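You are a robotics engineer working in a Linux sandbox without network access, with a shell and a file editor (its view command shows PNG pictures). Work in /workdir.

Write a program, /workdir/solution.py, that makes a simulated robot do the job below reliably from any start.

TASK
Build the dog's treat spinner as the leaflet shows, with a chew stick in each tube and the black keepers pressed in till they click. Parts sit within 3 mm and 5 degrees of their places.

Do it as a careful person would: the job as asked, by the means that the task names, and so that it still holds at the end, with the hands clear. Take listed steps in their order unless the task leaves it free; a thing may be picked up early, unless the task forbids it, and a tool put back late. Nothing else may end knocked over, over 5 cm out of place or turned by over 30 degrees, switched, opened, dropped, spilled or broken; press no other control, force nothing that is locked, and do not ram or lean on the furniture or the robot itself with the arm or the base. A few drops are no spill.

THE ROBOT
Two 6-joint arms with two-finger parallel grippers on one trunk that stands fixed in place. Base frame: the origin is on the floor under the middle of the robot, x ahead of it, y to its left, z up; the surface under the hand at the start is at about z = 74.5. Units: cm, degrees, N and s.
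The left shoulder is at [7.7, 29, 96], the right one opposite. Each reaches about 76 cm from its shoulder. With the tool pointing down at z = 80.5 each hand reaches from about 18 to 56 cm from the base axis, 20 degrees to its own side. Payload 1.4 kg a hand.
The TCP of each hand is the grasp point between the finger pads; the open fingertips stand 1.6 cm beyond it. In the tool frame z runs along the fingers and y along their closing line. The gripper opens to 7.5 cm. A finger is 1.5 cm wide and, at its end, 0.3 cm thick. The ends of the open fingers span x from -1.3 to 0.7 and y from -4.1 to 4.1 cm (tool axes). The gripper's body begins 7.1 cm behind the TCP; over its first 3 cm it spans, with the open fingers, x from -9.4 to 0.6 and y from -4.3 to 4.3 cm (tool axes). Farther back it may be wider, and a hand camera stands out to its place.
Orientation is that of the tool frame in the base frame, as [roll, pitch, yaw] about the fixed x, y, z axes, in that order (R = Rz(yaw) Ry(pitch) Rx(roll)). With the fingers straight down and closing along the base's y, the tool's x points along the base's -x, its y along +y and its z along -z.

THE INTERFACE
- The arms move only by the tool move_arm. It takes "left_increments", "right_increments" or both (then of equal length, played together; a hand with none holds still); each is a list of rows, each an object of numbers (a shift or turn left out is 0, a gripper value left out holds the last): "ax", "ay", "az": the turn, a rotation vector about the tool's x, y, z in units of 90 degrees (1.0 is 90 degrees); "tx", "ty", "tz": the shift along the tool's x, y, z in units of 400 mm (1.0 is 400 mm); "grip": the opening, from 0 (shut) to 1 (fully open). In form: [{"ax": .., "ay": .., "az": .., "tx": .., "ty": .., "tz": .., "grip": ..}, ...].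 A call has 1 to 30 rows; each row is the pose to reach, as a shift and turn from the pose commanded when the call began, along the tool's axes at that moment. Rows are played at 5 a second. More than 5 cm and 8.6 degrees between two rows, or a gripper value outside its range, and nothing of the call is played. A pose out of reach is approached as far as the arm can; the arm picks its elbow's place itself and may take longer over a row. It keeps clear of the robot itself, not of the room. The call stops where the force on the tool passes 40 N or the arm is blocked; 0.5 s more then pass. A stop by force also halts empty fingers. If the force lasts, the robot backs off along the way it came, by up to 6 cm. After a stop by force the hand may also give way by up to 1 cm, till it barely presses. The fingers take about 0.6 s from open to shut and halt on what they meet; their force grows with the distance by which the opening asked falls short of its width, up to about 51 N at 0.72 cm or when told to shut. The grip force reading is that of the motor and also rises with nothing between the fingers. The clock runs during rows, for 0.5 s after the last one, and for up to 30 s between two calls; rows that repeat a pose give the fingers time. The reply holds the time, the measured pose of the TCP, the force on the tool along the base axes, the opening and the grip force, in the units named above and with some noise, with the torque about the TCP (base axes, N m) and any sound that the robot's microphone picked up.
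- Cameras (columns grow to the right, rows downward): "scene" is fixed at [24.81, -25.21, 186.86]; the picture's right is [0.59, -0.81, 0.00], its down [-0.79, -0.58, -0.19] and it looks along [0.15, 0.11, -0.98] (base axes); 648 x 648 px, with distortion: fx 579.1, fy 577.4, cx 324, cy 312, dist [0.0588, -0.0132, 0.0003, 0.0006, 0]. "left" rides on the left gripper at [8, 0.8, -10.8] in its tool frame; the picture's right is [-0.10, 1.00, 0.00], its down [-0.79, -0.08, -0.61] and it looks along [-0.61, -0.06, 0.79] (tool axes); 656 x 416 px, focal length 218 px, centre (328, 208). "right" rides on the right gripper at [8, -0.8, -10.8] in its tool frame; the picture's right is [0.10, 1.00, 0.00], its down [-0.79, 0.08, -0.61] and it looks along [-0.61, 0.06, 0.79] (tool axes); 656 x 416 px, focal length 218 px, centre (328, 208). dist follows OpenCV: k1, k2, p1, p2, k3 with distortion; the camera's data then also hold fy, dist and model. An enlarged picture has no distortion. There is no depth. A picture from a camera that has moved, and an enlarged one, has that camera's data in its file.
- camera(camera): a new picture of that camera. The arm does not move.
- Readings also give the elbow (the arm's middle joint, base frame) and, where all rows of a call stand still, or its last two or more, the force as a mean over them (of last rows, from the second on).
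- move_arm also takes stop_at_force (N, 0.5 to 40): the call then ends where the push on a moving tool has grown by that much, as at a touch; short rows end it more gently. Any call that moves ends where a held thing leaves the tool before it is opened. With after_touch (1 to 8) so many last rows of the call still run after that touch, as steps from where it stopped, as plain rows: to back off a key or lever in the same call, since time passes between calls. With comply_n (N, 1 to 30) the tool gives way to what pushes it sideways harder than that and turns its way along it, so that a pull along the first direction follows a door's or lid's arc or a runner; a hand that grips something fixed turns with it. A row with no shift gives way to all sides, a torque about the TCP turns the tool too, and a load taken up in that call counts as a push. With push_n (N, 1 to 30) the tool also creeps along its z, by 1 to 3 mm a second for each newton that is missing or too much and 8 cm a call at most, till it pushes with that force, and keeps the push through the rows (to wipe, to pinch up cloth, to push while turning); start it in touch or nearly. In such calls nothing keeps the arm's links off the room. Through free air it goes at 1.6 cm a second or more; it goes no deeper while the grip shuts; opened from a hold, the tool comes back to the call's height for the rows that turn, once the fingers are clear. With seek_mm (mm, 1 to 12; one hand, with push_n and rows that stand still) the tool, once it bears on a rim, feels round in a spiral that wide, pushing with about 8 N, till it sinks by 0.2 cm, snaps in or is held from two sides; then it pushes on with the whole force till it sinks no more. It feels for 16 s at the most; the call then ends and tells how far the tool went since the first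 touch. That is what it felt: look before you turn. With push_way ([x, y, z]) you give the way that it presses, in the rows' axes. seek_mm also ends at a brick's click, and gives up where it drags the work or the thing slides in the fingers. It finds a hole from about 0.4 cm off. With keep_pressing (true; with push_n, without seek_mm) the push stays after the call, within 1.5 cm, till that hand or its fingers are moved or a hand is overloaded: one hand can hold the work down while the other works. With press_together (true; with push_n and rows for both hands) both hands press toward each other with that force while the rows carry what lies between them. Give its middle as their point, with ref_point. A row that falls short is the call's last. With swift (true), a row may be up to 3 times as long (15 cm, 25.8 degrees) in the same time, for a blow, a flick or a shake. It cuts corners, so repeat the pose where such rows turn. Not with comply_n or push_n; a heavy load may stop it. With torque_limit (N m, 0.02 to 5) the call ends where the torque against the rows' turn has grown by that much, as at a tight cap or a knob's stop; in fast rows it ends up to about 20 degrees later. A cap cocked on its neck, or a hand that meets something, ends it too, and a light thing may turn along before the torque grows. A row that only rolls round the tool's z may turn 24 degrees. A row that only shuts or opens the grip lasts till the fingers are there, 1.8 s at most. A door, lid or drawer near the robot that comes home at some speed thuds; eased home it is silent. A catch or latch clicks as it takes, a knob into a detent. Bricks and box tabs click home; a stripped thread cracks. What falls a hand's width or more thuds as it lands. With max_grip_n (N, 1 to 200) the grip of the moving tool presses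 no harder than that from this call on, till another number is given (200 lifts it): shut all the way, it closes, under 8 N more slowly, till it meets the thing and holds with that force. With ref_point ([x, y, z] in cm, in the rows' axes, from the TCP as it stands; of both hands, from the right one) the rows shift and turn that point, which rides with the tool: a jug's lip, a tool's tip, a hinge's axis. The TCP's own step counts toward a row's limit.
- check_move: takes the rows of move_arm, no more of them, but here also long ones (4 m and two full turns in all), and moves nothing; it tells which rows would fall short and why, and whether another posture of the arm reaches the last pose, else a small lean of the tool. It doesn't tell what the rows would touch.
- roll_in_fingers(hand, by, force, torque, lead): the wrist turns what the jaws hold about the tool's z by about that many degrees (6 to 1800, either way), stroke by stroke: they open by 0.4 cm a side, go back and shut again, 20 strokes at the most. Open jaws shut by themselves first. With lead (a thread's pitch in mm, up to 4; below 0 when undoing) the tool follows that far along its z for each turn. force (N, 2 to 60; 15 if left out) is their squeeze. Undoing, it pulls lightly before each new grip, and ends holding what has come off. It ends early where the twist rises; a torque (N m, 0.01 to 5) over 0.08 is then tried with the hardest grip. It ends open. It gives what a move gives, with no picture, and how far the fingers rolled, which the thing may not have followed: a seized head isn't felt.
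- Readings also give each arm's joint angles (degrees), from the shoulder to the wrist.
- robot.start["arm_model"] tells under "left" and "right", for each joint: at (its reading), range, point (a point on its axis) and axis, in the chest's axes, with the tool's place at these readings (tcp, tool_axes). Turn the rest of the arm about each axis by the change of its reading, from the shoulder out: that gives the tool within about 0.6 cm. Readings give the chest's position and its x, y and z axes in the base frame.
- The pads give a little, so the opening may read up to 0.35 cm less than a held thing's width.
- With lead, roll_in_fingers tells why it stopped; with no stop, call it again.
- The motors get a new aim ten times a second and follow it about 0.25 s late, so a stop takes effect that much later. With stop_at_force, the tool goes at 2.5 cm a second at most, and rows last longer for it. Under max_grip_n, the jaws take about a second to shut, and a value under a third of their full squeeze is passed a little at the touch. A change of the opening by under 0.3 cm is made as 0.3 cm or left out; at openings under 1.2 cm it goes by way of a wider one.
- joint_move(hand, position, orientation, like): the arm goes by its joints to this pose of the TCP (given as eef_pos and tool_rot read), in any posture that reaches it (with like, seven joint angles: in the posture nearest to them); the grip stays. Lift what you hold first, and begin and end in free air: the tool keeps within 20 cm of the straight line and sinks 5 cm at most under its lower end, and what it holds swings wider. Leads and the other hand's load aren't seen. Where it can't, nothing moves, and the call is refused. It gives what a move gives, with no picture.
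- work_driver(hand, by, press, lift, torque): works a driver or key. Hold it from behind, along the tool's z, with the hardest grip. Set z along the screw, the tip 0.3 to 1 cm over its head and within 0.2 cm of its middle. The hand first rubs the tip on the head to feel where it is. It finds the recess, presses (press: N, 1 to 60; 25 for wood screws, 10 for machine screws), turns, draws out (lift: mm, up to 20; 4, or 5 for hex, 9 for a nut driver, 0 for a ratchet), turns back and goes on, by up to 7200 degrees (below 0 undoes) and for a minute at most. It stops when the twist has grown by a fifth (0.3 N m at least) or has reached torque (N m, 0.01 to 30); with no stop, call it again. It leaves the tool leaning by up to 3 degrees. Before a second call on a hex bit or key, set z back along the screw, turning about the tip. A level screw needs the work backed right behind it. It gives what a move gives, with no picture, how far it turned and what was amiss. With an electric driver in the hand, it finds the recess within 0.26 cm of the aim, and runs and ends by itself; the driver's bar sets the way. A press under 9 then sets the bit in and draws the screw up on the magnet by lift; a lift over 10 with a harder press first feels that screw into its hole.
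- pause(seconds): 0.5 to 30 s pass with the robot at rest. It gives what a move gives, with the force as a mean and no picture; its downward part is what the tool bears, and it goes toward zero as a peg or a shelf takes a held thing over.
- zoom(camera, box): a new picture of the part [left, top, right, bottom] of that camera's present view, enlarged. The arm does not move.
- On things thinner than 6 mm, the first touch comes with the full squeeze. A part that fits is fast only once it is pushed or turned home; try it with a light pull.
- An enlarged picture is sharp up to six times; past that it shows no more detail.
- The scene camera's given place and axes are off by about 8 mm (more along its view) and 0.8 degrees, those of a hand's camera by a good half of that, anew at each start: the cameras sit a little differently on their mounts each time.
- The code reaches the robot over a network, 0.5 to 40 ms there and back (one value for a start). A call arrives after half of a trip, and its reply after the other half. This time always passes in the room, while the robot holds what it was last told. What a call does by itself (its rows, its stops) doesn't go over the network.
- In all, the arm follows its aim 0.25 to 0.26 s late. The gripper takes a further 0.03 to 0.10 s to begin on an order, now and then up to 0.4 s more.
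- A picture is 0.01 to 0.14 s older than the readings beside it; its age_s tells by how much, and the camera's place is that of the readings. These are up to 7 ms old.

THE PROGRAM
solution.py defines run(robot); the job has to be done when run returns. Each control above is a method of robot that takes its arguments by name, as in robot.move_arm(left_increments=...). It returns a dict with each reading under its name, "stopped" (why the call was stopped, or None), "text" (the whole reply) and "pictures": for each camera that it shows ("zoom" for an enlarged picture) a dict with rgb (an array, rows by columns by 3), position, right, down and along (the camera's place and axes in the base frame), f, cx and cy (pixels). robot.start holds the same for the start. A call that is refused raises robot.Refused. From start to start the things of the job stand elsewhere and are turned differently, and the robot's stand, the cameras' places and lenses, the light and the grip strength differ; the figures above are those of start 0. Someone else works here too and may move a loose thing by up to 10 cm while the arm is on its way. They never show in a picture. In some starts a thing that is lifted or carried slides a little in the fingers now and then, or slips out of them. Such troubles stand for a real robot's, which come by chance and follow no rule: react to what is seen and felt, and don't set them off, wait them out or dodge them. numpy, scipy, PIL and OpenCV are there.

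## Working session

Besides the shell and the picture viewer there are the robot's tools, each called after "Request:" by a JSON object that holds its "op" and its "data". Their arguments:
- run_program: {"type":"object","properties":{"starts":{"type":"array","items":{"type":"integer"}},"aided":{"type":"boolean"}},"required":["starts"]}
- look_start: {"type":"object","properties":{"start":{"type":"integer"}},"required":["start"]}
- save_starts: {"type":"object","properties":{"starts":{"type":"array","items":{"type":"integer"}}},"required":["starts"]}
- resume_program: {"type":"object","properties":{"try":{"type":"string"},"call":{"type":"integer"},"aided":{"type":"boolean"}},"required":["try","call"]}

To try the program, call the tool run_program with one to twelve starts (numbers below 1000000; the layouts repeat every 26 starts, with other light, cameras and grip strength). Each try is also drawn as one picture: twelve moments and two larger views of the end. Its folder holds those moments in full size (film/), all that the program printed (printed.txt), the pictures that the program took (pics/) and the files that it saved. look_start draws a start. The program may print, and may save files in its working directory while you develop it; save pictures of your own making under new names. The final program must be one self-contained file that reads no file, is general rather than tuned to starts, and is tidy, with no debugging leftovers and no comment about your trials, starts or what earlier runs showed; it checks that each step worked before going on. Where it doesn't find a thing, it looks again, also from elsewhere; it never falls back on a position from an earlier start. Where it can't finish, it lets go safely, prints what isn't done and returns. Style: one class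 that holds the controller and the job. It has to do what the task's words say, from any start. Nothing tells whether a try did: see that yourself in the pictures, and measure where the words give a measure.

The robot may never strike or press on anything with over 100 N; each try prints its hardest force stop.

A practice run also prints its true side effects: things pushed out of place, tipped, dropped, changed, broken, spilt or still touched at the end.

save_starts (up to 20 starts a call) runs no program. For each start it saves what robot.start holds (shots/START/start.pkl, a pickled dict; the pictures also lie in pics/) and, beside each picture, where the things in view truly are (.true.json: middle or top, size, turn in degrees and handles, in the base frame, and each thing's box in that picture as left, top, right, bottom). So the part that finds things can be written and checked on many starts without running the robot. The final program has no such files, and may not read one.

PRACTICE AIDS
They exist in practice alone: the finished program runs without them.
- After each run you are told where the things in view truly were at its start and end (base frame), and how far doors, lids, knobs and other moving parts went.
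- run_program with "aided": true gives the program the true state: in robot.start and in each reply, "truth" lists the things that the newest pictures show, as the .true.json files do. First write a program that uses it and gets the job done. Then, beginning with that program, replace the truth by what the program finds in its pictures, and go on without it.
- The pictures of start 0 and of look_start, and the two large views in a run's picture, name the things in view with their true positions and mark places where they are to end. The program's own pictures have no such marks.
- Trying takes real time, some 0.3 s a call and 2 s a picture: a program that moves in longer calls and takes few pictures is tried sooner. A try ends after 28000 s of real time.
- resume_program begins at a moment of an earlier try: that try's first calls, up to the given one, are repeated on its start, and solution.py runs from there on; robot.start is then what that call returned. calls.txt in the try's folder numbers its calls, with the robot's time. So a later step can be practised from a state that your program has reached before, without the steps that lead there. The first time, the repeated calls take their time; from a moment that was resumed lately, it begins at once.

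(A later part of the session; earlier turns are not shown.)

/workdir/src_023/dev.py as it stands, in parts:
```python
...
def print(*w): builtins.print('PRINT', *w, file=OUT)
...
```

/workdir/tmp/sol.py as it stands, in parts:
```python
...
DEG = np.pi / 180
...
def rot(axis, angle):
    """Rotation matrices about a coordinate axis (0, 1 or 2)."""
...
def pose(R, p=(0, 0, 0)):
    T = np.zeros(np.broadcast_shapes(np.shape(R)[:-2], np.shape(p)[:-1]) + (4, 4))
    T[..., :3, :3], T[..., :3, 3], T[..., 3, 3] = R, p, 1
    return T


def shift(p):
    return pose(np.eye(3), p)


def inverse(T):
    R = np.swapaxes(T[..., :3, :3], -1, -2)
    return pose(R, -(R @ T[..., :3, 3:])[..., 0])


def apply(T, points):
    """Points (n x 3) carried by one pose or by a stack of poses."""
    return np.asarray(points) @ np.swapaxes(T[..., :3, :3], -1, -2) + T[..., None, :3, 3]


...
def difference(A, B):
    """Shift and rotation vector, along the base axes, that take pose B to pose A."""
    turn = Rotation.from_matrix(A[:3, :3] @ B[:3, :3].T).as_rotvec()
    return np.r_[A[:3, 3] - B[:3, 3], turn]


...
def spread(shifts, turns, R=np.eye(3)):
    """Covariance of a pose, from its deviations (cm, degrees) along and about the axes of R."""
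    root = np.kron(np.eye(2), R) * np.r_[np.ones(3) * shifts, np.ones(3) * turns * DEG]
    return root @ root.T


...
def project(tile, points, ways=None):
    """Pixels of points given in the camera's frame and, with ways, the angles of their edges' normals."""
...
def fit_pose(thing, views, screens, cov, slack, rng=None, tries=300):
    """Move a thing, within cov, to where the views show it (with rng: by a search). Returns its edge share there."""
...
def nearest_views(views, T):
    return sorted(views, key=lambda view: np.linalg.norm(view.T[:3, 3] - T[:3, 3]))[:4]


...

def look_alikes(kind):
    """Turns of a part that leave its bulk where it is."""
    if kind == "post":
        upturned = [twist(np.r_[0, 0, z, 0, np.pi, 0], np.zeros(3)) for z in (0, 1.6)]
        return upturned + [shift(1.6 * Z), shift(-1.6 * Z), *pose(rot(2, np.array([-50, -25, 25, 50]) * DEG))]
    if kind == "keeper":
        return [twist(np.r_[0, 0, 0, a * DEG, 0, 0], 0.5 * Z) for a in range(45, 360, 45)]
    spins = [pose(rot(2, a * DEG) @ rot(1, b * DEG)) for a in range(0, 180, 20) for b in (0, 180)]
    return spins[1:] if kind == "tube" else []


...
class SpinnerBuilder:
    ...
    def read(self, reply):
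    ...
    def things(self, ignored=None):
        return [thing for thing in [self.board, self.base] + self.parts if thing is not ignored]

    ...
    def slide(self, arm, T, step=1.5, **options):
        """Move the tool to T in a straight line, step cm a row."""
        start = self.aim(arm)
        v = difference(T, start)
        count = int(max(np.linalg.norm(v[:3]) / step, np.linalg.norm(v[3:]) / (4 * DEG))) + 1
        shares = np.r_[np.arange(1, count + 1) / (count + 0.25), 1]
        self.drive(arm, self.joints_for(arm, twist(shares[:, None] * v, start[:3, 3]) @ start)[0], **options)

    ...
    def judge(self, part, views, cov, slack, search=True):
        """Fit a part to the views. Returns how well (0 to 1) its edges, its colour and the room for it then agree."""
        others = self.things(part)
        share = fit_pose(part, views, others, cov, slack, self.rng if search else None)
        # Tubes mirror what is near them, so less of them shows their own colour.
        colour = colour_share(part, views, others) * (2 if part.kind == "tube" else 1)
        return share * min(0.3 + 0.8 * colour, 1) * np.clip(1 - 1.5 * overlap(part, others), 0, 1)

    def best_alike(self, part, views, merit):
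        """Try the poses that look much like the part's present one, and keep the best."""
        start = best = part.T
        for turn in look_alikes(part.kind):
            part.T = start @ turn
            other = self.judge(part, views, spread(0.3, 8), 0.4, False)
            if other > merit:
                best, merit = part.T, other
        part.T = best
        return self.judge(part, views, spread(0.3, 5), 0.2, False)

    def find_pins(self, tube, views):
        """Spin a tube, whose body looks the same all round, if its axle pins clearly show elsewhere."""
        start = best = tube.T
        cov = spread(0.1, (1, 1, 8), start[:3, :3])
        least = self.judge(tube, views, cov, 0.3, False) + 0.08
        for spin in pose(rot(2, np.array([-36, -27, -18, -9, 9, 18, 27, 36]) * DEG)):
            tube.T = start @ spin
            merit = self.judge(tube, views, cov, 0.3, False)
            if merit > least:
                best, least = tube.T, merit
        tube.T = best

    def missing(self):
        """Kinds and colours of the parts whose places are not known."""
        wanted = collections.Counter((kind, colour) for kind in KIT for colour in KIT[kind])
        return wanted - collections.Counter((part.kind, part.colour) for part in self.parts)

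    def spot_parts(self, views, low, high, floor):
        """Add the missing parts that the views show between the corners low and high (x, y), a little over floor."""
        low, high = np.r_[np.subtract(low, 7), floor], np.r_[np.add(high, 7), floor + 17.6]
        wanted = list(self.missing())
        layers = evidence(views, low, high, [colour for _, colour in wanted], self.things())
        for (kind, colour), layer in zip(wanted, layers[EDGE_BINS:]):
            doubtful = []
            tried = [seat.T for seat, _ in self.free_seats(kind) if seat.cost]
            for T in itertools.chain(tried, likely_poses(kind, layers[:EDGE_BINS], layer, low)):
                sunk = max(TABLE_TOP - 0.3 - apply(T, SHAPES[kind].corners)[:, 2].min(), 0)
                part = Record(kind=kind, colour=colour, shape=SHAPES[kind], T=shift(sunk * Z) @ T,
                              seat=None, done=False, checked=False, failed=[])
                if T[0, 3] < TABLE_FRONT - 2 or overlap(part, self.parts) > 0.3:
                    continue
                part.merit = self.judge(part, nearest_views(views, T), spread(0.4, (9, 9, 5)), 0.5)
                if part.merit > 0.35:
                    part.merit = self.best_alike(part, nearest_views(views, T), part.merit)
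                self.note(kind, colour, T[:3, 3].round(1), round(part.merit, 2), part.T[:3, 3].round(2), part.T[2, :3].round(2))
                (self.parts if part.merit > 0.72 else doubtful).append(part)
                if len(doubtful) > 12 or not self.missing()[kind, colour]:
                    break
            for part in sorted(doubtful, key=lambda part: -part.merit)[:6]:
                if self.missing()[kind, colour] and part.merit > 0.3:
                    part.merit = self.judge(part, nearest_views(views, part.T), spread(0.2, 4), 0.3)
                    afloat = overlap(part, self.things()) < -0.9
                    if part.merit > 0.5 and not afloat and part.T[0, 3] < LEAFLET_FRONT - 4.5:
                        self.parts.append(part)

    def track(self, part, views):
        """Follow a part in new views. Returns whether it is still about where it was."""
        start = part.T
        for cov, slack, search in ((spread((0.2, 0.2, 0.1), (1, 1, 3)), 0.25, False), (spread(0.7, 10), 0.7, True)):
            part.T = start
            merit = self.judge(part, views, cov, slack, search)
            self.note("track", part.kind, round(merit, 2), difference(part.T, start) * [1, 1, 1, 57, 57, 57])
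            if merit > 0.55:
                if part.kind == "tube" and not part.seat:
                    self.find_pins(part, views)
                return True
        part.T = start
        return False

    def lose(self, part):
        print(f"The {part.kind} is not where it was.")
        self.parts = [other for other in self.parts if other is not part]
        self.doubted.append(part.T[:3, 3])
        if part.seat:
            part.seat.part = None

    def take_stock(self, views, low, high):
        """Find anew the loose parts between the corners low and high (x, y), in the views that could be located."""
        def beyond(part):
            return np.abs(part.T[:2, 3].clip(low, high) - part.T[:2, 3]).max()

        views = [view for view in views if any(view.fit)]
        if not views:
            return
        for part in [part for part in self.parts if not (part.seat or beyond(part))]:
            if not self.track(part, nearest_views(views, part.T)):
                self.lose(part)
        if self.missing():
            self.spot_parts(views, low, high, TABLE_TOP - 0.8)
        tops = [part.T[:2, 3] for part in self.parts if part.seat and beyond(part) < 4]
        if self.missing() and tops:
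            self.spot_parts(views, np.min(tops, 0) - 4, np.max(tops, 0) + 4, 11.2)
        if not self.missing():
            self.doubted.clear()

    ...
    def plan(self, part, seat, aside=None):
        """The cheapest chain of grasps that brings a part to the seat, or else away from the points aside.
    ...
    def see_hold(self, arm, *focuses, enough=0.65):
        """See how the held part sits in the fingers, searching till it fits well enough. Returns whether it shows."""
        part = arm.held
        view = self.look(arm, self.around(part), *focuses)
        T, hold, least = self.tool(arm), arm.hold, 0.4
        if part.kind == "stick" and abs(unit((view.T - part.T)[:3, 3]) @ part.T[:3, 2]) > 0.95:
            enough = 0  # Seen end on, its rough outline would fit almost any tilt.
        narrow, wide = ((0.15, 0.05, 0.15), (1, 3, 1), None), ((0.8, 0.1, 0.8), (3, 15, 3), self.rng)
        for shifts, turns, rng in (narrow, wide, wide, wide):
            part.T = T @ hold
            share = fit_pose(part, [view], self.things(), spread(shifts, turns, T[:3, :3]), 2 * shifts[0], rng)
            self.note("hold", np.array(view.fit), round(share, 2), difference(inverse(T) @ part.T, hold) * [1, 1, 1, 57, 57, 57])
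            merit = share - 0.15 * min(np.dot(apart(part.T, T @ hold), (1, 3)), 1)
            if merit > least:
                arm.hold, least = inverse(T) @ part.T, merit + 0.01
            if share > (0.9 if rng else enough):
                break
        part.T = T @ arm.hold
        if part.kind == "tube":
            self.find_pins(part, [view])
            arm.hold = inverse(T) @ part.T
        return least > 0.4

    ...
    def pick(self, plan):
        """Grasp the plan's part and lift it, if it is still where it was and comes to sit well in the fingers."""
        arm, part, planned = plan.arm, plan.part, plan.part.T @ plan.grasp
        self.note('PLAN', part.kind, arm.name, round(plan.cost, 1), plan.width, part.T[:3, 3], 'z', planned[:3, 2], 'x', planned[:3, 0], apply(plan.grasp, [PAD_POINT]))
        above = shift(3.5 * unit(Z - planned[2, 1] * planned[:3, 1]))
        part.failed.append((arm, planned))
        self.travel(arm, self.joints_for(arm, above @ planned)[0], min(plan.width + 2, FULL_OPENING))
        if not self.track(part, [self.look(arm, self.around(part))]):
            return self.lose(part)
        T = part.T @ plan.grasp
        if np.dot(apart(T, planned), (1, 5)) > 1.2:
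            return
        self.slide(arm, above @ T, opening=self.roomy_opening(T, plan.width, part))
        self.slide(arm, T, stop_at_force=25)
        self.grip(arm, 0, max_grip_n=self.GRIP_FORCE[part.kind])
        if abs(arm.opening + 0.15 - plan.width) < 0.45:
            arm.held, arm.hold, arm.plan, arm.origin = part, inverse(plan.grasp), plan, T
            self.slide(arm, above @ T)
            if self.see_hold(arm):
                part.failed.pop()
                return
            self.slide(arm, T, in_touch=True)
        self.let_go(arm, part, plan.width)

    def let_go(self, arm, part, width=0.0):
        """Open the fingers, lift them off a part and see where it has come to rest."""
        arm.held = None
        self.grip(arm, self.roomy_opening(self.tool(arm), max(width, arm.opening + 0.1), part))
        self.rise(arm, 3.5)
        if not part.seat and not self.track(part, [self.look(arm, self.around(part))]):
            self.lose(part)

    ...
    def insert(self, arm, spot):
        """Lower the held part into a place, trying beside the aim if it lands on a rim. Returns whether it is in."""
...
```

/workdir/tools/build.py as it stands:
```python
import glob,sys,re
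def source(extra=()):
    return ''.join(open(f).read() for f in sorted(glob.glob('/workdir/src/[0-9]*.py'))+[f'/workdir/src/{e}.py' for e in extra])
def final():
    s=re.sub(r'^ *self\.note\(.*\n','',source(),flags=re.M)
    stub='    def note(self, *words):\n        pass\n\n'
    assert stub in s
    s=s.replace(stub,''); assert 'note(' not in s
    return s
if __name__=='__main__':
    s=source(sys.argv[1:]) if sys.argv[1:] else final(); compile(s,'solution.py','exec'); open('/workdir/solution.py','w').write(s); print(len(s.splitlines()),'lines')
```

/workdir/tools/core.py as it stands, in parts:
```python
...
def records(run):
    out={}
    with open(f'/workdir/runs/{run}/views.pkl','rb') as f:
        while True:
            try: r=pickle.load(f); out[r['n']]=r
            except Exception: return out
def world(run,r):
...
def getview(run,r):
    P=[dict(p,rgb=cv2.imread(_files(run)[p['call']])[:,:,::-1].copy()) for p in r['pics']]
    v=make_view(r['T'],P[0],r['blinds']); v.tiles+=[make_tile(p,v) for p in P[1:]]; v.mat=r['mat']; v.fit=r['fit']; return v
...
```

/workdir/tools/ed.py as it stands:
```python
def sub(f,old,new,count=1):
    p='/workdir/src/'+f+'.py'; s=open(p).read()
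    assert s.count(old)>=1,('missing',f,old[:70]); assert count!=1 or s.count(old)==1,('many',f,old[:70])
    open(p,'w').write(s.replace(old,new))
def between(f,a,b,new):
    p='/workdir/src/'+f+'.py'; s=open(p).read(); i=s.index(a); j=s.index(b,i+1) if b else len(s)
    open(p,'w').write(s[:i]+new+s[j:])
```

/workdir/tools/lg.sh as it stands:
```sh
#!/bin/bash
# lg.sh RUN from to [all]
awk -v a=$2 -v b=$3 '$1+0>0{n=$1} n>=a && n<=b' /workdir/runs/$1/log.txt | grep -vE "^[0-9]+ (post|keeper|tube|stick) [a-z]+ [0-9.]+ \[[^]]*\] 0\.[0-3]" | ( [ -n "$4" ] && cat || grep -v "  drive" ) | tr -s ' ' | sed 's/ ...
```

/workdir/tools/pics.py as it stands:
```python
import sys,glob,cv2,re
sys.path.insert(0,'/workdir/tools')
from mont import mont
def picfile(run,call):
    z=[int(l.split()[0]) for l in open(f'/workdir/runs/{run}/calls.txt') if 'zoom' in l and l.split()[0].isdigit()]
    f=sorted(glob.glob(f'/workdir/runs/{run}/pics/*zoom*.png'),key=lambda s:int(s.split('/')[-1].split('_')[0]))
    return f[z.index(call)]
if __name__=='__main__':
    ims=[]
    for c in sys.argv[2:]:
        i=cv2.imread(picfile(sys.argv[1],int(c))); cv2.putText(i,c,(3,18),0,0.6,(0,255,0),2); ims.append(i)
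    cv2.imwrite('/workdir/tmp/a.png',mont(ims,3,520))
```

View /workdir/tmp/a.png

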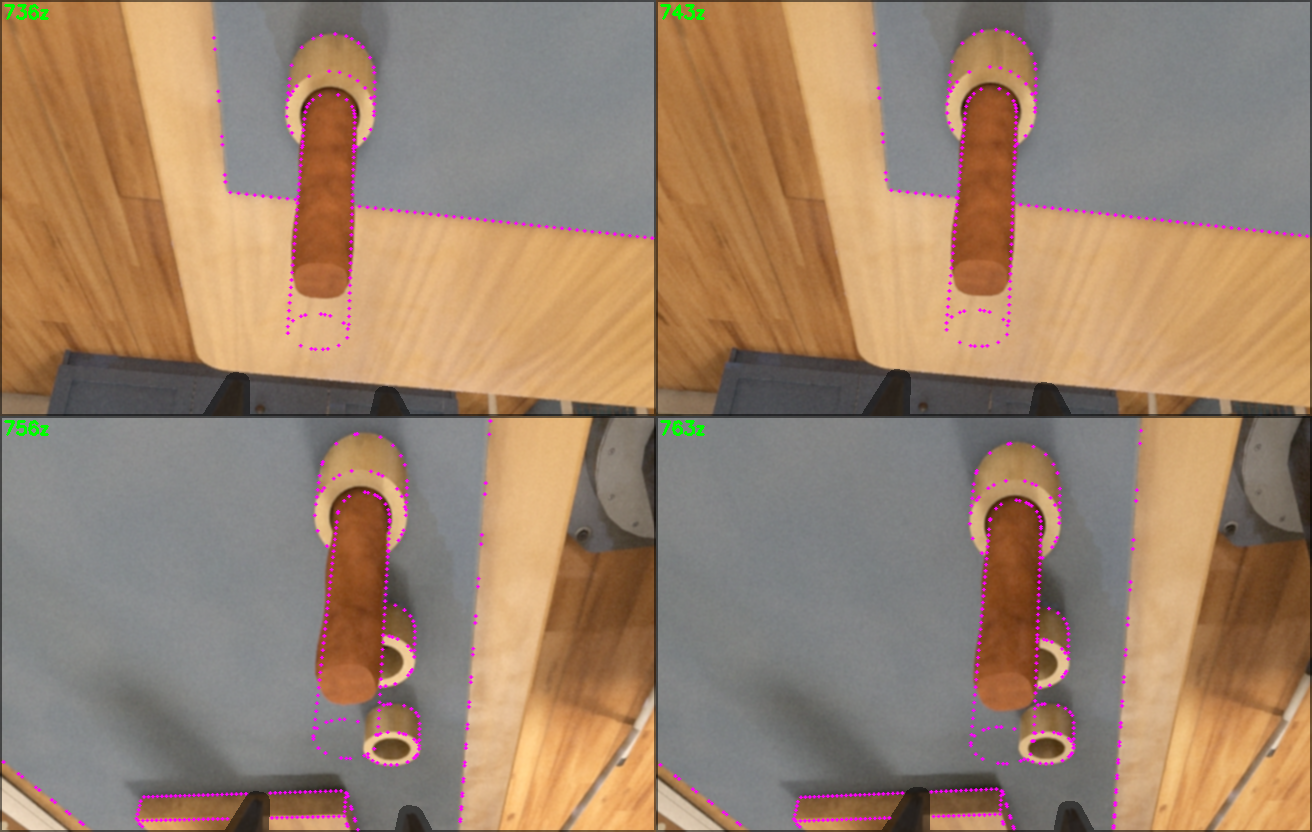

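```bash
cd /workdir && grep "stick brown" runs/026_start116/log.txt | head -4; cat > tmp/e.py <<'E'
import sys; sys.path.insert(0,'tools')
from ed import *
between('60_find','    def find_pins','    def missing','''    def check_axis(self, part, views):
        """Spin a tube about its axis, or slide a stick along it, if it then clearly fits better."""
        start = best = part.T
        cov = spread((0.1, 0.1, 0.2), (1, 1, 8), start[:3, :3])
        least = self.judge(part, views, cov, 0.3, False) + 0.08
        for move in axial_moves(part.kind):
            part.T = start @ move
            merit = self.judge(part, views, cov, 0.3, False)
            if merit > least:
                best, least = part.T, merit
        part.T = best

''')
sub('60_find','''                if part.kind == "tube" and not part.seat:
                    self.find_pins(part, views)''','''                if not part.seat:
                    self.check_axis(part, views)''')
sub('80_act','self.find_pins(part, [view])','self.check_axis(part, [view])')
sub('35_spot','''def look_alikes(kind):
    """Turns of a part that leave its bulk where it is."""''','''def axial_moves(kind):
    """Small moves of a round part that show only at its pins or its ends."""
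    steps = np.array([-4, -3, -2, -1, 1, 2, 3, 4])
    return {"tube": pose(rot(2, 9 * DEG * steps)), "stick": shift(np.outer(0.6 * steps, Z))}.get(kind, [])


def look_alikes(kind):
    """Moves of a part that leave its bulk where it is."""''')
sub('35_spot','return spins[1:] if kind == "tube" else []','return spins[1:] if kind == "tube" else axial_moves(kind)')
E
python3 tmp/e.py
cat > tmp/spin2.py <<'E'
import sys; sys.path.insert(0,'tools')
from core import *
import time
np.set_printoptions(precision=2,suppress=True,linewidth=200)
K=sys.argv[1]
for run in sys.argv[2:]:
    R=records(run); print(run,end=' '); cnt=0
    lines=open(f'runs/{run}/log.txt').read().splitlines()
    ns=sorted({int(l.split()[0]) for l in lines if ' track '+K in l or ' hold ' in l})
    multi=collections.Counter(int(l.split()[0]) for l in lines if ' track ' in l)
    for n in ns:
        if n not in R or n<100 or multi[n]>2: continue
        r=R[n]; b,arm=world(run,r)
        v=None
        if arm.held:
            p=arm.held
            if p.kind!=K: continue
        else:
            v=getview(run,r); t=v.tiles[-1]
            cand=[p for p in b.parts if p.kind==K]
            p=min(cand,key=lambda p:np.linalg.norm(project(t,apply(inverse(v.T),[p.T[:3,3]]))[0]-np.array(t.free.shape[::-1])/2))
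            if p.seat: continue
        v=v or getview(run,r); cnt+=1
        s0=fit_pose(p,[v],b.things(p),spread(0.2,2),0.3); T0=p.T; m0=b.judge(p,[v],spread(0.1,1),0.3,False); p.T=T0
        b.check_axis(p,[v])
        if p.T is not T0: print('\n  ',n,p.colour,'held' if arm.held else 'free','%.2f'%m0,difference(inverse(T0)@p.T,np.eye(4))*[1,1,1,57,57,57],'%.2f'%b.judge(p,[v],spread(0.1,1),0.3,False),T0[:3,3],end='')
    print('  of',cnt)
E
python3 tmp/spin2.py stick $(ls runs | grep '^02[456]'); python3 tmp/spin2.py tube 023_start23 $(ls runs | grep '^02[6]')
```

```text
43 stick brown [-12.4 -35.    7.2] 0.84 [-12.45 -35.06   6.81] [-0.   -0.02  1.  ]
43 stick brown [-12.4 -27.8   4.8] 0.93 [-12.55 -28.     4.79] [-0.01  0.    1.  ]
43 stick brown [-12.8 -21.    4.8] 0.95 [-12.5  -21.06   4.78] [ 0.01 -0.01  1.  ]
897 stick brown [-19.7 -33.7   4. ] 0.3 [-19.87 -33.72   4.09] [-1.    0.03 -0.05]
024_start105   of 19
024_start106   of 20
024_start107   of 21
024_start108   of 27
024_start109   of 36
025_start104   of 23
025_start110   of 27
025_start111   of 23
025_start112   of 22
025_start113   of 23
026_start114   of 19
026_start115   of 22
026_start116 
   624 brown free 0.58 [-0.02 -0.01 -1.9   0.15 -0.04 -0.44] 0.88 [-12.5  -35.01   6.84]
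   631 brown free 0.57 [-0.01 -0.02 -1.9   0.15 -0.04 -0.4 ] 0.88 [-12.5  -35.     6.84]
   736 brown free 0.61 [-0.    0.02 -1.86 -0.07 -0.03 -0.36] 0.89 [-12.49 -34.95   6.8 ]
   743 brown free 0.62 [ 0.    0.01 -1.84 -0.04 -0.03 -0.43] 0.89 [-12.48 -34.9    6.81]
   746 brown free 0.69 [-0.02  0.   -1.86  0.02 -0.09  0.08] 0.88 [-12.54 -34.98   6.83]
   753 brown free 0.60 [-0.01  0.01 -1.85  0.06 -0.09  0.06] 0.87 [-12.58 -34.95   6.81]
   756 brown free 0.64 [-0.01 -0.03 -1.89  0.16 -0.04 -0.1 ] 0.87 [-12.53 -34.99   6.81]
   763 brown free 0.62 [-0.01 -0.02 -1.88  0.13 -0.07  0.13] 0.87 [-12.53 -35.     6.82]
   766 brown free 0.59 [-0.02 -0.   -1.85  0.1  -0.05 -0.43] 0.88 [-12.6  -35.01   6.78]
   773 brown free 0.56 [-0.01 -0.   -1.84  0.06 -0.02 -0.43] 0.87 [-12.66 -35.01   6.8 ]
   776 brown free 0.59 [ 0.02  0.02 -1.89 -0.18 -0.03  0.05] 0.88 [-12.51 -35.     6.79]
   783 brown free 0.62 [ 0.01  0.02 -1.88 -0.13 -0.03 -0.01] 0.89 [-12.48 -34.96   6.79]
   786 brown free 0.59 [-0.    0.01 -1.84  0.   -0.07  0.02] 0.88 [-12.53 -34.93   6.78]
   793 brown free 0.58 [-0.01  0.01 -1.86 -0.06 -0.05 -0.03] 0.87 [-12.49 -34.96   6.81]
   796 brown free 0.77 [ 0.    0.01 -1.81  0.12  0.05 -0.08] 0.86 [-12.48 -34.89   6.81]
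   803 brown free 0.79 [-0.   -0.   -1.21  0.07 -0.03 -0.14] 0.87 [-12.47 -34.93   6.8 ]
   818 brown free 0.60 [-0.01 -0.02 -1.86  0.08 -0.06 -0.24] 0.87 [-12.43 -34.99   6.8 ]
   825 brown free 0.59 [-0.01 -0.01 -1.86  0.03 -0.06 -0.01] 0.88 [-12.46 -35.04   6.78]
   849 brown free 0.68 [ 0.01 -0.02 -1.85  0.06  0.1  -0.51] 0.86 [-12.52 -34.99   6.76]
   856 brown free 0.73 [ 0.01 -0.02 -1.85  0.05  0.1  -0.38] 0.87 [-12.51 -35.     6.79]
   860 brown free 0.69 [ 0.    0.03 -1.94 -0.16  0.05 -0.54] 0.89 [-12.51 -34.99   6.84]
   866 brown held 0.59 [-0.01 -0.01 -1.89 -0.17  0.06  0.14] 0.87 [-12.48 -34.93  10.15]
   870 brown held 0.53 [-0.   -0.01 -2.41 -0.03  0.01  0.02] 0.84 [-13.42 -22.35   8.26]
   874 brown held 0.62 [-0.01 -0.01 -0.58 -0.11  0.12 -0.07] 0.76 [-13.39 -22.05   7.18]
   884 brown held 0.56 [-0.01 -0.01 -1.26  0.03 -0.04  0.02] 0.61 [-12.57 -20.56   5.91]  of 48
026_start117   of 18
026_start123 
   924 brown held 0.00 [ 0.    0.   -0.6  -0.    0.01  0.  ] 0.14 [ 0.01  6.28 10.87]
   927 brown held 0.00 [-0.    0.   -1.22 -0.02 -0.01  0.  ] 0.12 [ 0.01  6.29 10.83]
   930 brown held 0.00 [ 0.    0.   -1.23 -0.03 -0.01  0.01] 0.17 [ 0.18  6.2  10.98]
   998 brown held 0.00 [ 0.    0.   -1.17 -0.01 -0.    0.02] 0.24 [ 0.06 -0.05 10.87]  of 26
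023_start23 
   362 red free 0.67 [-0.14 -0.03 -0.06  0.01 -0.29 21.2 ] 0.77 [ -4.85 -36.78   1.73]
   380 red free 0.62 [-0.07 -0.02 -0.04 -0.29  0.71 19.21] 0.89 [  4.41 -36.97   4.82]
   384 red free 0.67 [-0.    0.   -0.   -0.05  0.01 18.07] 0.85 [  4.53 -37.05   4.77]
   390 red held 0.72 [-0.    0.02  0.01 -0.18 -0.04 15.82] 0.88 [  4.49 -37.01   8.09]
   394 red held 0.74 [ 0.   -0.01  0.01  0.14 -0.   15.78] 0.90 [-5.09  5.89 11.96]
   399 red held 0.56 [-0.   -0.   -0.   -0.28 -0.1  15.12] 0.81 [-0.09  6.02 11.78]
   409 red held 0.54 [ 0.01 -0.01 -0.   -0.43 -0.52 15.56] 0.83 [-0.07  5.99 11.72]
   419 red held 0.56 [-0.   -0.02  0.01  0.1   0.06 15.09] 0.84 [ 0.12  6.2  12.  ]
   429 red held 0.51 [ 0.    0.04 -0.01 -0.45 -0.47 14.94] 0.80 [-0.09  6.04 11.83]
   439 red held 0.54 [ 0.    0.04 -0.01 -0.39 -0.51 12.26] 0.75 [-0.14  5.87 11.79]
   449 red held 0.52 [-0.    0.01 -0.01  0.12 -0.07 15.4 ] 0.78 [ 0.1   6.47 11.89]  of 32
026_start114 
   266 yellow free 0.66 [ -0.02  -0.01   0.     0.01  -0.03 -41.23] 0.85 [-14.85  -8.21   4.68]  of 25
026_start115   of 25
026_start116   of 16
026_start117   of 15
026_start123   of 21
```

```bash
cd /workdir && cat > tmp/e.py <<'E'
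import sys; sys.path.insert(0,'tools')
from ed import *
sub('60_find','least = self.judge(part, views, cov, 0.3, False) + 0.08','least = max(self.judge(part, views, cov, 0.3, False) + 0.08, 0.7)')
between('60_find','    def best_alike','    def check_axis','''    def best_alike(self, part, views):
        """Try the poses that look much like the part's present one, and keep the best. Returns how well it fits."""
        fits = []
        for T in part.T @ np.array([np.eye(4), *look_alikes(part.kind)]):
            part.T = T
            fits.append((self.judge(part, views, spread(0.3, 8), 0.4, False), part.T))
        part.T = max(fits, key=lambda fit: fit[0])[1]
        return self.judge(part, views, spread(0.3, 5), 0.2, False)

''')
sub('60_find','self.best_alike(part, nearest_views(views, T), part.merit)','self.best_alike(part, nearest_views(views, T))')
sub('60_find','''                self.lose(part)
        if self.missing():''','''                self.lose(part)
            elif part.failed:
                self.best_alike(part, nearest_views(views, part.T))
        if self.missing():''')
sub('80_act','''        if part.kind == "tube":
            self.check_axis(part, [view])
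            arm.hold = inverse(T) @ part.T
''','''        self.check_axis(part, [view])
        arm.hold = inverse(T) @ part.T
''')
sub('80_act','''            self.slide(arm, T, in_touch=True)
        self.let_go(arm, part, plan.width)''','''            self.slide(arm, T, in_touch=True)
        self.doubted.append(part.T[:3, 3])
        self.let_go(arm, part, plan.width)''')
sub('35_spot','''    steps = np.array([-4, -3, -2, -1, 1, 2, 3, 4])
    return {"tube": pose(rot(2, 9 * DEG * steps)), "stick": shift(np.outer(0.6 * steps, Z))}.get(kind, [])''',
'''    spins, slides = np.r_[-9:0, 1:11] * 9 * DEG, np.r_[-4:0, 1:5] * 0.6
    return {"tube": pose(rot(2, spins)), "stick": shift(np.outer(slides, Z))}.get(kind, [])''')
E
python3 tmp/e.py; python3 tmp/spin2.py tube $(ls runs | grep '^02[3456]')
```

```text
023_start22   of 20
023_start23 
   362 red free 0.67 [-0.14 -0.03 -0.06  0.01 -0.29 21.2 ] 0.77 [ -4.85 -36.78   1.73]
   380 red free 0.62 [-0.07 -0.02 -0.04 -0.29  0.71 19.21] 0.89 [  4.41 -36.97   4.82]
   384 red free 0.67 [-0.    0.   -0.   -0.05  0.01 18.07] 0.85 [  4.53 -37.05   4.77]
   390 red held 0.72 [-0.    0.02  0.01 -0.18 -0.04 15.82] 0.88 [  4.49 -37.01   8.09]
   394 red held 0.74 [ 0.   -0.01  0.01  0.14 -0.   15.78] 0.90 [-5.09  5.89 11.96]
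   399 red held 0.56 [-0.   -0.   -0.   -0.28 -0.1  15.12] 0.81 [-0.09  6.02 11.78]
   409 red held 0.54 [ 0.01 -0.01 -0.   -0.43 -0.52 15.56] 0.83 [-0.07  5.99 11.72]
   419 red held 0.56 [-0.   -0.02  0.01  0.1   0.06 15.09] 0.84 [ 0.12  6.2  12.  ]
   429 red held 0.51 [ 0.    0.04 -0.01 -0.45 -0.47 14.94] 0.80 [-0.09  6.04 11.83]
   439 red held 0.54 [ 0.    0.04 -0.01 -0.39 -0.51 12.26] 0.75 [-0.14  5.87 11.79]
   449 red held 0.52 [-0.    0.01 -0.01  0.12 -0.07 15.4 ] 0.78 [ 0.1   6.47 11.89]  of 32
023_start25   of 25
023_start28   of 20
023_start47   of 39
024_start105   of 31
024_start106   of 25
024_start107   of 20
024_start108   of 15
024_start109   of 20
025_start104 
   248 red free 0.72 [-0.02 -0.01 -0.01 -0.27  0.34 10.3 ] 0.83 [ -5.97 -47.35   1.24]  of 21
025_start110   of 20
025_start111   of 15
025_start112   of 20
025_start113   of 16
026_start114 
   254 yellow held 0.81 [ 0.02 -0.    0.    0.36  0.18 85.05] 0.91 [  3.46 -22.16   7.89]
   266 yellow free 0.66 [ -0.02  -0.01   0.     0.01  -0.03 -41.23] 0.85 [-14.85  -8.21   4.68]  of 25
026_start115   of 25
026_start116   of 16
026_start117   of 15
026_start123   of 21
```

```bash
cd /workdir && bash tools/lg.sh 026_start114 244 272 | cut -c1-150; bash tools/lg.sh 026_start123 745 803 | grep -v "black.* 0\.[0123][0-9]* \[" | cut -c1-150;  bash tools/lg.sh 026_start123 897 961 | grep -v sink | cut -c1-150
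```

```text
244 track tube 0.75 [0.02 -0.08 0.03 -0.01 -0.6 -1.01]
244 INSPECT tube True [0.96 0.87] [0.02 -0.08 0.03 -0.01 -0.6 -1.01]
244 PLAN tube right 9.5 3.8 [3.46 -22.15 4.9] z [0.52 0.39 -0.76] x [-0.61 -0.45 -0.65] [[0. 0. 0.]]
248 track tube 0.8 [0.06 -0.03 -0.15 0.1 -0.11 -0.49]
251 grip 0 3.75 27.0 F [0.5 1. 1.5]
254 hold [0.77 0.81] 0.81 [-0.07 -0. 0.07 0.07 -1.88 -0.16]
254 put False [-14.5 -8. 4.75] [0. 0. 1.] tool z [0.58 0.22 -0.79]
257 hold [0.89 0.86] 0.82 [-0.05 -0. 0.06 0.01 0.63 -0.06]
260 hold [0.89 0.9] 0.87 [0.02 -0.01 0. -0.15 0.4 0.02]
262 sink 0.08 0 [-0.1 -0.05 0.06] [-0.7 0.2 0.6]
263 grip 5.85 5.83 0.1 F [-1.2 -1.5 -0.2]
266 track tube 0.63 [-0.12 -0.09 -0.11 0.41 -1.38 2.59]
266 PLAN tube left 5.5 3.8 [-14.83 -8.2 4.68] z [-0.08 -0.49 -0.87] x [0.14 0.86 -0.5] [[0. 0. 4.]]
270 track tube 0.88 [-0.07 0.13 0.15 -0.8 0.26 1.18]
745 track keeper 0.93 [0.01 0.01 -0. -0.1 0.79 0.94]
745 DRAG keeper left [5.71 29.65 0.91] [-6.47 -2.68 0.] [0.61 -0.35 -0.71] [[7.76 31.17 0.6]]
761 track keeper 0.05 [-0.39 -0.02 0.01 0.03 -0.15 0.97]
761 track keeper 0.11 [1.72 0.06 -0.31 -5.33 11.77 -9.53]
PRINT The keeper is not where it was.
761 keeper black [4.9 28. 0.8] 0.92 [4.89 28.2 0.84] [-0.01 1. -0.01]
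761 DRAG keeper left [4.89 28.2 0.84] [-6.47 2.68 0.] [0.43 0.25 -0.87] [[8.28 27.43 0.51]]
776 track keeper 0.06 [0.23 -0.15 0.07 -0.42 0.14 -2.41]
776 track keeper 0.22 [0.23 1.09 0.49 13.56 -2.89 9.56]
PRINT The keeper is not where it was.
776 keeper black [1.3 29.8 0.8] 0.84 [1.36 29.85 0.84] [0. 1. -0.06]
785 track keeper 0.88 [-0.01 -0.01 0.01 -1.18 0.12 0.82]
785 DRAG keeper left [1.35 29.84 0.85] [0. 7. 0.] [0.26 -0. -0.97] [[-0.11 27.4 0.53]]
801 track keeper 0.0 [-0.27 0.18 0.02 0.05 0.12 -2.69]
801 track keeper 0.11 [-1.16 -0.69 0.04 2.12 5.27 21.19]
PRINT The keeper is not where it was.
801 keeper black [2.2 31. 1.6] 0.86 [2.16 31.21 0.86] [0.01 1. 0.01]
801 PLAN keeper left 18.1 4.0 [2.16 31.21 0.86] z [0.4 0.4 -0.83] x [-0.57 -0.59 -0.56] [[0. 0.5 0.5]]
897 track keeper 0.89 [-0.08 0.03 -0.03 -0. 0.4 0.42]
897 INSPECT keeper True [0.95 0.89] [-0.08 0.03 -0.03 -0. 0.4 0.42]
897 PLAN stick left 23.0 2.0 [-12.51 -21.03 4.79] z [0.55 -0.55 -0.63] x [-0.45 0.44 -0.78] [[0. 0. 4.2]]
900 track stick 0.87 [0.04 0.02 0.03 0.11 0.02 0.1]
903 grip 0 1.85 16.2 F [3. -2.3 -0.6]
906 hold [0.93 0.83] 0.88 [-0.07 -0.01 -0.02 0.11 -0.7 -0.12]
906 put True [0.04 6.22 10.8] [0. 0. 1.] tool z [0.66 -0.38 -0.65]
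909 hold [0.89 0.73] 0.87 [-0.03 -0. -0.01 0.07 -0.14 -0.08]
913 hold [0.91 0.79] 0.92 [-0. 0. -0.01 -0.01 0.18 0.]
924 hold [0.87 0.94] 0.0 [-0. -0. 0. 0. -0. -0.]
924 hold [0.87 0.94] 0.0 [-0. -0. 0. 0. -0. -0.]
924 hold [0.87 0.94] 0.0 [-0. -0. 0. 0. -0. -0.]
924 hold [0.87 0.94] 0.0 [-0. -0. 0. 0. -0. -0.]
924 centre [-0.07 0.08]
927 hold [0.87 0.94] 0.0 [0. 0. 0. 0. -0. 0.]
927 hold [0.87 0.94] 0.0 [0. 0. 0. 0. -0. 0.]
927 hold [0.87 0.94] 0.0 [0. 0. 0. 0. -0. 0.]
927 hold [0.87 0.94] 0.0 [0. 0. 0. 0. -0. 0.]
927 centre [-0.07 0.1]
930 hold [0.87 0.92] 0.0 [0. 0. 0. 0. 0. 0.]
930 hold [0.87 0.92] 0.0 [0. 0. 0. 0. 0. 0.]
930 hold [0.87 0.92] 0.0 [0. 0. 0. 0. 0. 0.]
930 hold [0.87 0.92] 0.0 [0. 0. 0. 0. 0. 0.]
930 centre [0.1 0.02]
933 hold [0.88 0.95] 0.0 [0. 0. 0. -0. 0. -0.]
933 hold [0.88 0.95] 0.0 [0. 0. 0. -0. 0. -0.]
933 hold [0.88 0.95] 0.0 [0. 0. 0. -0. 0. -0.]
933 hold [0.88 0.95] 0.0 [0. 0. 0. -0. 0. -0.]
933 centre [0.01 0.06]
936 hold [0.87 0.93] 0.0 [-0. 0. 0. -0. 0. -0.]
936 hold [0.87 0.93] 0.0 [-0. 0. 0. -0. 0. -0.]
936 hold [0.87 0.93] 0.0 [-0. 0. 0. -0. 0. -0.]
936 hold [0.87 0.93] 0.0 [-0. 0. 0. -0. 0. -0.]
936 in [-0.02 0.08 -0.25 0.19 0.42 0.08]
937 grip 2.52 2.54 0.1 F [1.3 -0.4 0.6]
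942 track stick 0.31 [-0.03 0.08 -0.01 -0.14 -0.06 -0.01]
942 track stick 0.72 [-0.13 0.1 -0.16 -1.8 -0.23 -0.13]
942 INSPECT stick True [0.96 0.91] [-0.13 0.1 -0.16 -1.8 -0.23 -0.13]
944 swing 0.8 [0.13 -0.08 0.01 -0.08 -3.7 0.]
946 swing 0.77 [0.12 -0.08 0.02 -0.03 -3.36 -0.]
948 swing 0.76 [0.08 -0.08 0.02 -0.07 -1.9 -0.01]
950 swing 0.78 [0.14 -0.08 0.02 -0.02 -4.11 -0.07]
950 track stick 0.24 [-0.01 0.06 -0.01 -0.12 -0.02 -0.01]
950 track stick 0.64 [-0.15 0.06 -0.19 -1.72 -1.62 -0.17]
953 track stick 0.06 [-0.01 0.05 -0. -0.09 -0.02 0.02]
953 track stick 0.6 [-0.57 0.54 -0.31 3.42 3.23 0.13]
953 INSPECT stick True [0.97 0.93] [-0.57 0.54 -0.31 3.42 3.23 0.13]
955 swing 0.81 [0.09 -0.08 0.01 0. -1.77 -0.]
957 swing 0.81 [0.14 -0.08 0. 0.02 -3.47 -0.04]
959 swing 0.77 [0.14 -0.08 0. 0.01 -3.47 -0.05]
961 swing 0.81 [0.08 -0.08 0.01 0.02 -1.74 -0.04]
961 PLAN stick right 21.3 2.0 [-12.54 -28. 4.84] z [0.65 0.39 -0.65] x [-0.56 -0.33 -0.76] [[0. 0. 4.2]]
```

```bash
cd /workdir && wc -l src/*.py && grep -n "axial_moves\|check_axis" src/*.py && cat tmp/spin2.py
```

```text
    89 src/10_geom.py
   267 src/20_shapes.py
   146 src/25_grasps.py
   223 src/30_vision.py
   140 src/35_spot.py
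   251 src/40_robot.py
   157 src/50_see.py
   126 src/60_find.py
   209 src/70_plan.py
   218 src/80_act.py
   158 src/90_job.py
    49 src/dev.py
    30 src/exp2.py
    25 src/spy.py
  2088 total
src/35_spot.py:49:def axial_moves(kind):
src/35_spot.py:63:    return spins[1:] if kind == "tube" else axial_moves(kind)
src/60_find.py:20:    def check_axis(self, part, views):
src/60_find.py:25:        for move in axial_moves(part.kind):
src/60_find.py:74:                    self.check_axis(part, views)
src/80_act.py:25:        self.check_axis(part, [view])
import sys; sys.path.insert(0,'tools')
from core import *
import time
np.set_printoptions(precision=2,suppress=True,linewidth=200)
K=sys.argv[1]
for run in sys.argv[2:]:
    R=records(run); print(run,end=' '); cnt=0
    lines=open(f'runs/{run}/log.txt').read().splitlines()
    ns=sorted({int(l.split()[0]) for l in lines if ' track '+K in l or ' hold ' in l})
    multi=collections.Counter(int(l.split()[0]) for l in lines if ' track ' in l)
    for n in ns:
        if n not in R or n<100 or multi[n]>2: continue
        r=R[n]; b,arm=world(run,r)
        v=None
        if arm.held:
            p=arm.held
            if p.kind!=K: continue
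        else:
            v=getview(run,r); t=v.tiles[-1]
            cand=[p for p in b.parts if p.kind==K]
            p=min(cand,key=lambda p:np.linalg.norm(project(t,apply(inverse(v.T),[p.T[:3,3]]))[0]-np.array(t.free.shape[::-1])/2))
            if p.seat: continue
        v=v or getview(run,r); cnt+=1
        s0=fit_pose(p,[v],b.things(p),spread(0.2,2),0.3); T0=p.T; m0=b.judge(p,[v],spread(0.1,1),0.3,False); p.T=T0
        b.check_axis(p,[v])
        if p.T is not T0: print('\n  ',n,p.colour,'held' if arm.held else 'free','%.2f'%m0,difference(inverse(T0)@p.T,np.eye(4))*[1,1,1,57,57,57],'%.2f'%b.judge(p,[v],spread(0.1,1),0.3,False),T0[:3,3],end='')
    print('  of',cnt)
```

```bash
cd /workdir && cat src/35_spot.py
```

```text
# ---------------------------------------------------------------- spotting parts

# Ranges of warmth, greenness and brightness: logarithms of colours, taken against the board's mat.
COLOURS = {"wood": ((0.42, 0.04, -0.9), (1.2, 0.24, 2)), "black": ((0.1, -0.06, -4), (0.75, 0.08, 0.15)),
           "brown": ((1.1, -0.14, -2), (2.3, 0.11, 0.1)), "red": ((0.5, -2, -2), (3, -0.16, 2)),
           "yellow": ((0.8, 0.3, -2), (4, 2, 2)), "blue": ((-3, -0.3, -2), (-0.3, 0.3, 2))}
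KIT = {"post": ["wood"] * 4, "tube": ["red", "yellow", "blue"], "keeper": ["black"] * 4, "stick": ["brown"] * 3}
CELL = np.array([0.4, 0.4, 0.8])


def has_colour(rgb, mat, colour):
    tone = np.log((rgb + 8) / (mat + 8)) @ np.array([[1, 0, -1], [-0.5, 1, -0.5], [1 / 3] * 3]).T
    return ((tone > COLOURS[colour][0]) & (tone < COLOURS[colour][1])).all(-1)


def colours_at(points, view, screens):
    """The colours of those points that the view's wide picture shows."""
    tile = view.tiles[0]
    index = pixel_index(tile, project(tile, apply(inverse(view.T), points)))
    return tile.rgb[index][(tile.free[index] > 0) & ~hidden(points, view.T[:3, 3], screens)]


def colour_share(part, views, screens):
    """How much of a part shows its colour."""
    points, others = apply(part.T, part.shape.core), [thing for thing in screens if thing is not part]
    hits = np.concatenate([has_colour(colours_at(points, view, others), view.mat, part.colour) for view in views])
    return hits.sum() / max(len(hits), 1)


def nearest_views(views, T):
    return sorted(views, key=lambda view: np.linalg.norm(view.T[:3, 3] - T[:3, 3]))[:4]


def resting_turns(kind):
    """Orientations in which a loose part may be found."""
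    def spun(step, end, *tilts):
        return [rot(2, yaw * DEG) @ rot(1, b * DEG) @ rot(0, a * DEG)
                for a, b in tilts for yaw in np.arange(0, end, step)]

    upright = spun(15, 180, (0, 0), (180, 0))
    if kind == "post":
        return upright + spun(7.5, 360, (66, 0), (78, 0), (90, 0), (102, 0), (114, 0), (0, 90))
    if kind == "keeper":
        return upright + spun(15, 360, (65, 0), (90, 0), (115, 0), (90, 25), (90, -25), (0, 30), (0, 90))
    lying = spun(7.5, 360, (0, 78), (0, 90), (0, 102))
    return upright + lying if kind == "tube" else upright[:1] + lying


def axial_moves(kind):
    """Small moves of a round part that show only at its pins or its ends."""
    spins, slides = np.r_[-9:0, 1:11] * 9 * DEG, np.r_[-4:0, 1:5] * 0.6
    return {"tube": pose(rot(2, spins)), "stick": shift(np.outer(slides, Z))}.get(kind, [])


def look_alikes(kind):
    """Moves of a part that leave its bulk where it is."""
    if kind == "post":
        upturned = [twist(np.r_[0, 0, z, 0, np.pi, 0], np.zeros(3)) for z in (0, 1.6)]
        return upturned + [shift(1.6 * Z), shift(-1.6 * Z), *pose(rot(2, np.array([-50, -25, 25, 50]) * DEG))]
    if kind == "keeper":
        return [twist(np.r_[0, 0, 0, a * DEG, 0, 0], 0.5 * Z) for a in range(45, 360, 45)]
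    spins = [pose(rot(2, a * DEG) @ rot(1, b * DEG)) for a in range(0, 180, 20) for b in (0, 180)]
    return spins[1:] if kind == "tube" else axial_moves(kind)


def evidence(views, low, high, colours, known):
    """A grid of cells over a region, holding what the views show there: level edges by direction, then colours."""
    cells = np.float32(np.stack(np.meshgrid(*map(np.arange, low, high, CELL), indexing="ij"), -1))
    points = cells.reshape(-1, 3)
    ways = rot(2, np.arange(EDGE_BINS) * np.pi / EDGE_BINS) @ X
    total, count = np.zeros((len(points), EDGE_BINS + len(colours)), np.float32), np.full(len(points), 0.3, np.float32)
    for view in views:
        local = apply(np.float32(inverse(view.T)), points)
        steep = np.flatnonzero(local @ view.T[2, :3] < -0.75 * np.linalg.norm(local, axis=1))
        for tile in view.tiles:
            v, u = pixel_index(tile, project(tile, local[steep]))
            shown = tile.free[v, u] > 0
            if not shown.any():
                continue
            k, weight = steep[shown], 0.3 if tile is view.tiles[0] else 1.0
            rows, columns = np.mgrid[1:tile.free.shape[0]:2, 1:tile.free.shape[1]:2][..., None]
            rays = np.stack(np.broadcast_arrays(columns - tile.centre[0], rows - tile.centre[1], tile.f), -1)
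            angle = project(tile, np.float32(rays), np.float32(ways @ view.T[:3, :3]))[1]
            away = distance_maps(tile)[np.rint(angle * (EDGE_BINS / np.pi)).astype(int) % EDGE_BINS, rows, columns]
            near = np.maximum(1 - away * np.median(local[k, 2]) / (0.6 * tile.f), 0)
            layers = np.dstack([near] + [has_colour(tile.rgb[1::2, 1::2], view.mat, colour) for colour in colours])
            total[k] += np.float32(weight * layers)[v[shown] // 2, u[shown] // 2]
            count[k] += weight
    total /= count[:, None]
    for thing in known:
        for block in thing.shape.blocks:
            solid = convex(apply(thing.T, block))
            k = np.flatnonzero(((points > solid.corners.min(0)) & (points < solid.corners.max(0))).all(1))
            total[k[outside(solid, points[k]) < -0.15], EDGE_BINS:] = -1
    return np.ascontiguousarray(np.int16(200 * total).reshape(cells.shape[:3] + (-1,)).transpose(3, 2, 0, 1))


def likely_poses(kind, edges, colour, low):
    """Poses at which a part's outline from above and its colour match the evidence, the best first."""
    turns, rim = resting_turns(kind), 17
    _, levels, nx, ny = edges.shape
    best, choice = np.zeros((2, nx - 2 * rim, ny - 2 * rim)), np.zeros((2, nx - 2 * rim, ny - 2 * rim, 2), int)
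    for n, R in enumerate(turns):
        part = Record(shape=SHAPES[kind], T=pose(R))
        points, ways, _ = visible_edges(part, 100 * Z)
        keep = (np.abs(ways[:, 2]) < 0.7) & ~hidden(points, 100 * Z, [part])
        keep &= points[:, 2] > points[:, 2].max() - 6.5
        bins = np.rint(np.arctan2(ways[keep, 1], ways[keep, 0]) * EDGE_BINS / np.pi).astype(int) % EDGE_BINS
        core, heights = apply(part.T, part.shape.core), apply(part.T, part.shape.corners)[:, 2] / CELL[2]
        samples = [(edges[bins[k]], points[keep][k]) for k in np.linspace(0, len(bins) - 1, 42).astype(int)]
        samples += [(colour, core[k]) for k in np.linspace(0, len(core) - 1, 18).astype(int)]
        first = int(np.ceil(-heights.min()))
        last = min(first + 9, levels - int(np.ceil(heights.max())))
        score = np.zeros((last - first,) + best.shape[1:], np.int16)
        for layer, point in samples:
            i, j, k = np.rint(point / CELL).astype(int)
            score += layer[first + k:last + k, rim + i:nx - rim + i, rim + j:ny - rim + j]
        top, upright = score.max(0) / (200 * len(samples)), int(abs(R[2, 2]) > 0.8)
        better = top > best[upright]
        best[upright, better] = top[better]
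        choice[upright, better] = np.c_[np.full(better.sum(), n), first + score[:, better].argmax(0)]
    while best.max() > 0.3:
        at = upright, i, j = np.unravel_index(best.argmax(), best.shape)
        n, k = choice[at]
        yield pose(turns[n], low + CELL * (i + rim, j + rim, k))
        best[upright, max(i - 4, 0):i + 5, max(j - 4, 0):j + 5] = 0


def overlap(part, others):
    """How deep (cm, from -1 on) a part's core lies in the table or in other things."""
    core = apply(part.T, part.shape.core)
    depth = TABLE_TOP - core[:, 2].min()
    for other in others:
        local = apply(inverse(other.T), core)
        for hollow in other.shape.hollows:
            local = local[outside(hollow, local) > 0.1]
        depth = max([depth] + [-outside(solid, local).min(initial=1) for solid in other.shape.solids])
    return depth
```

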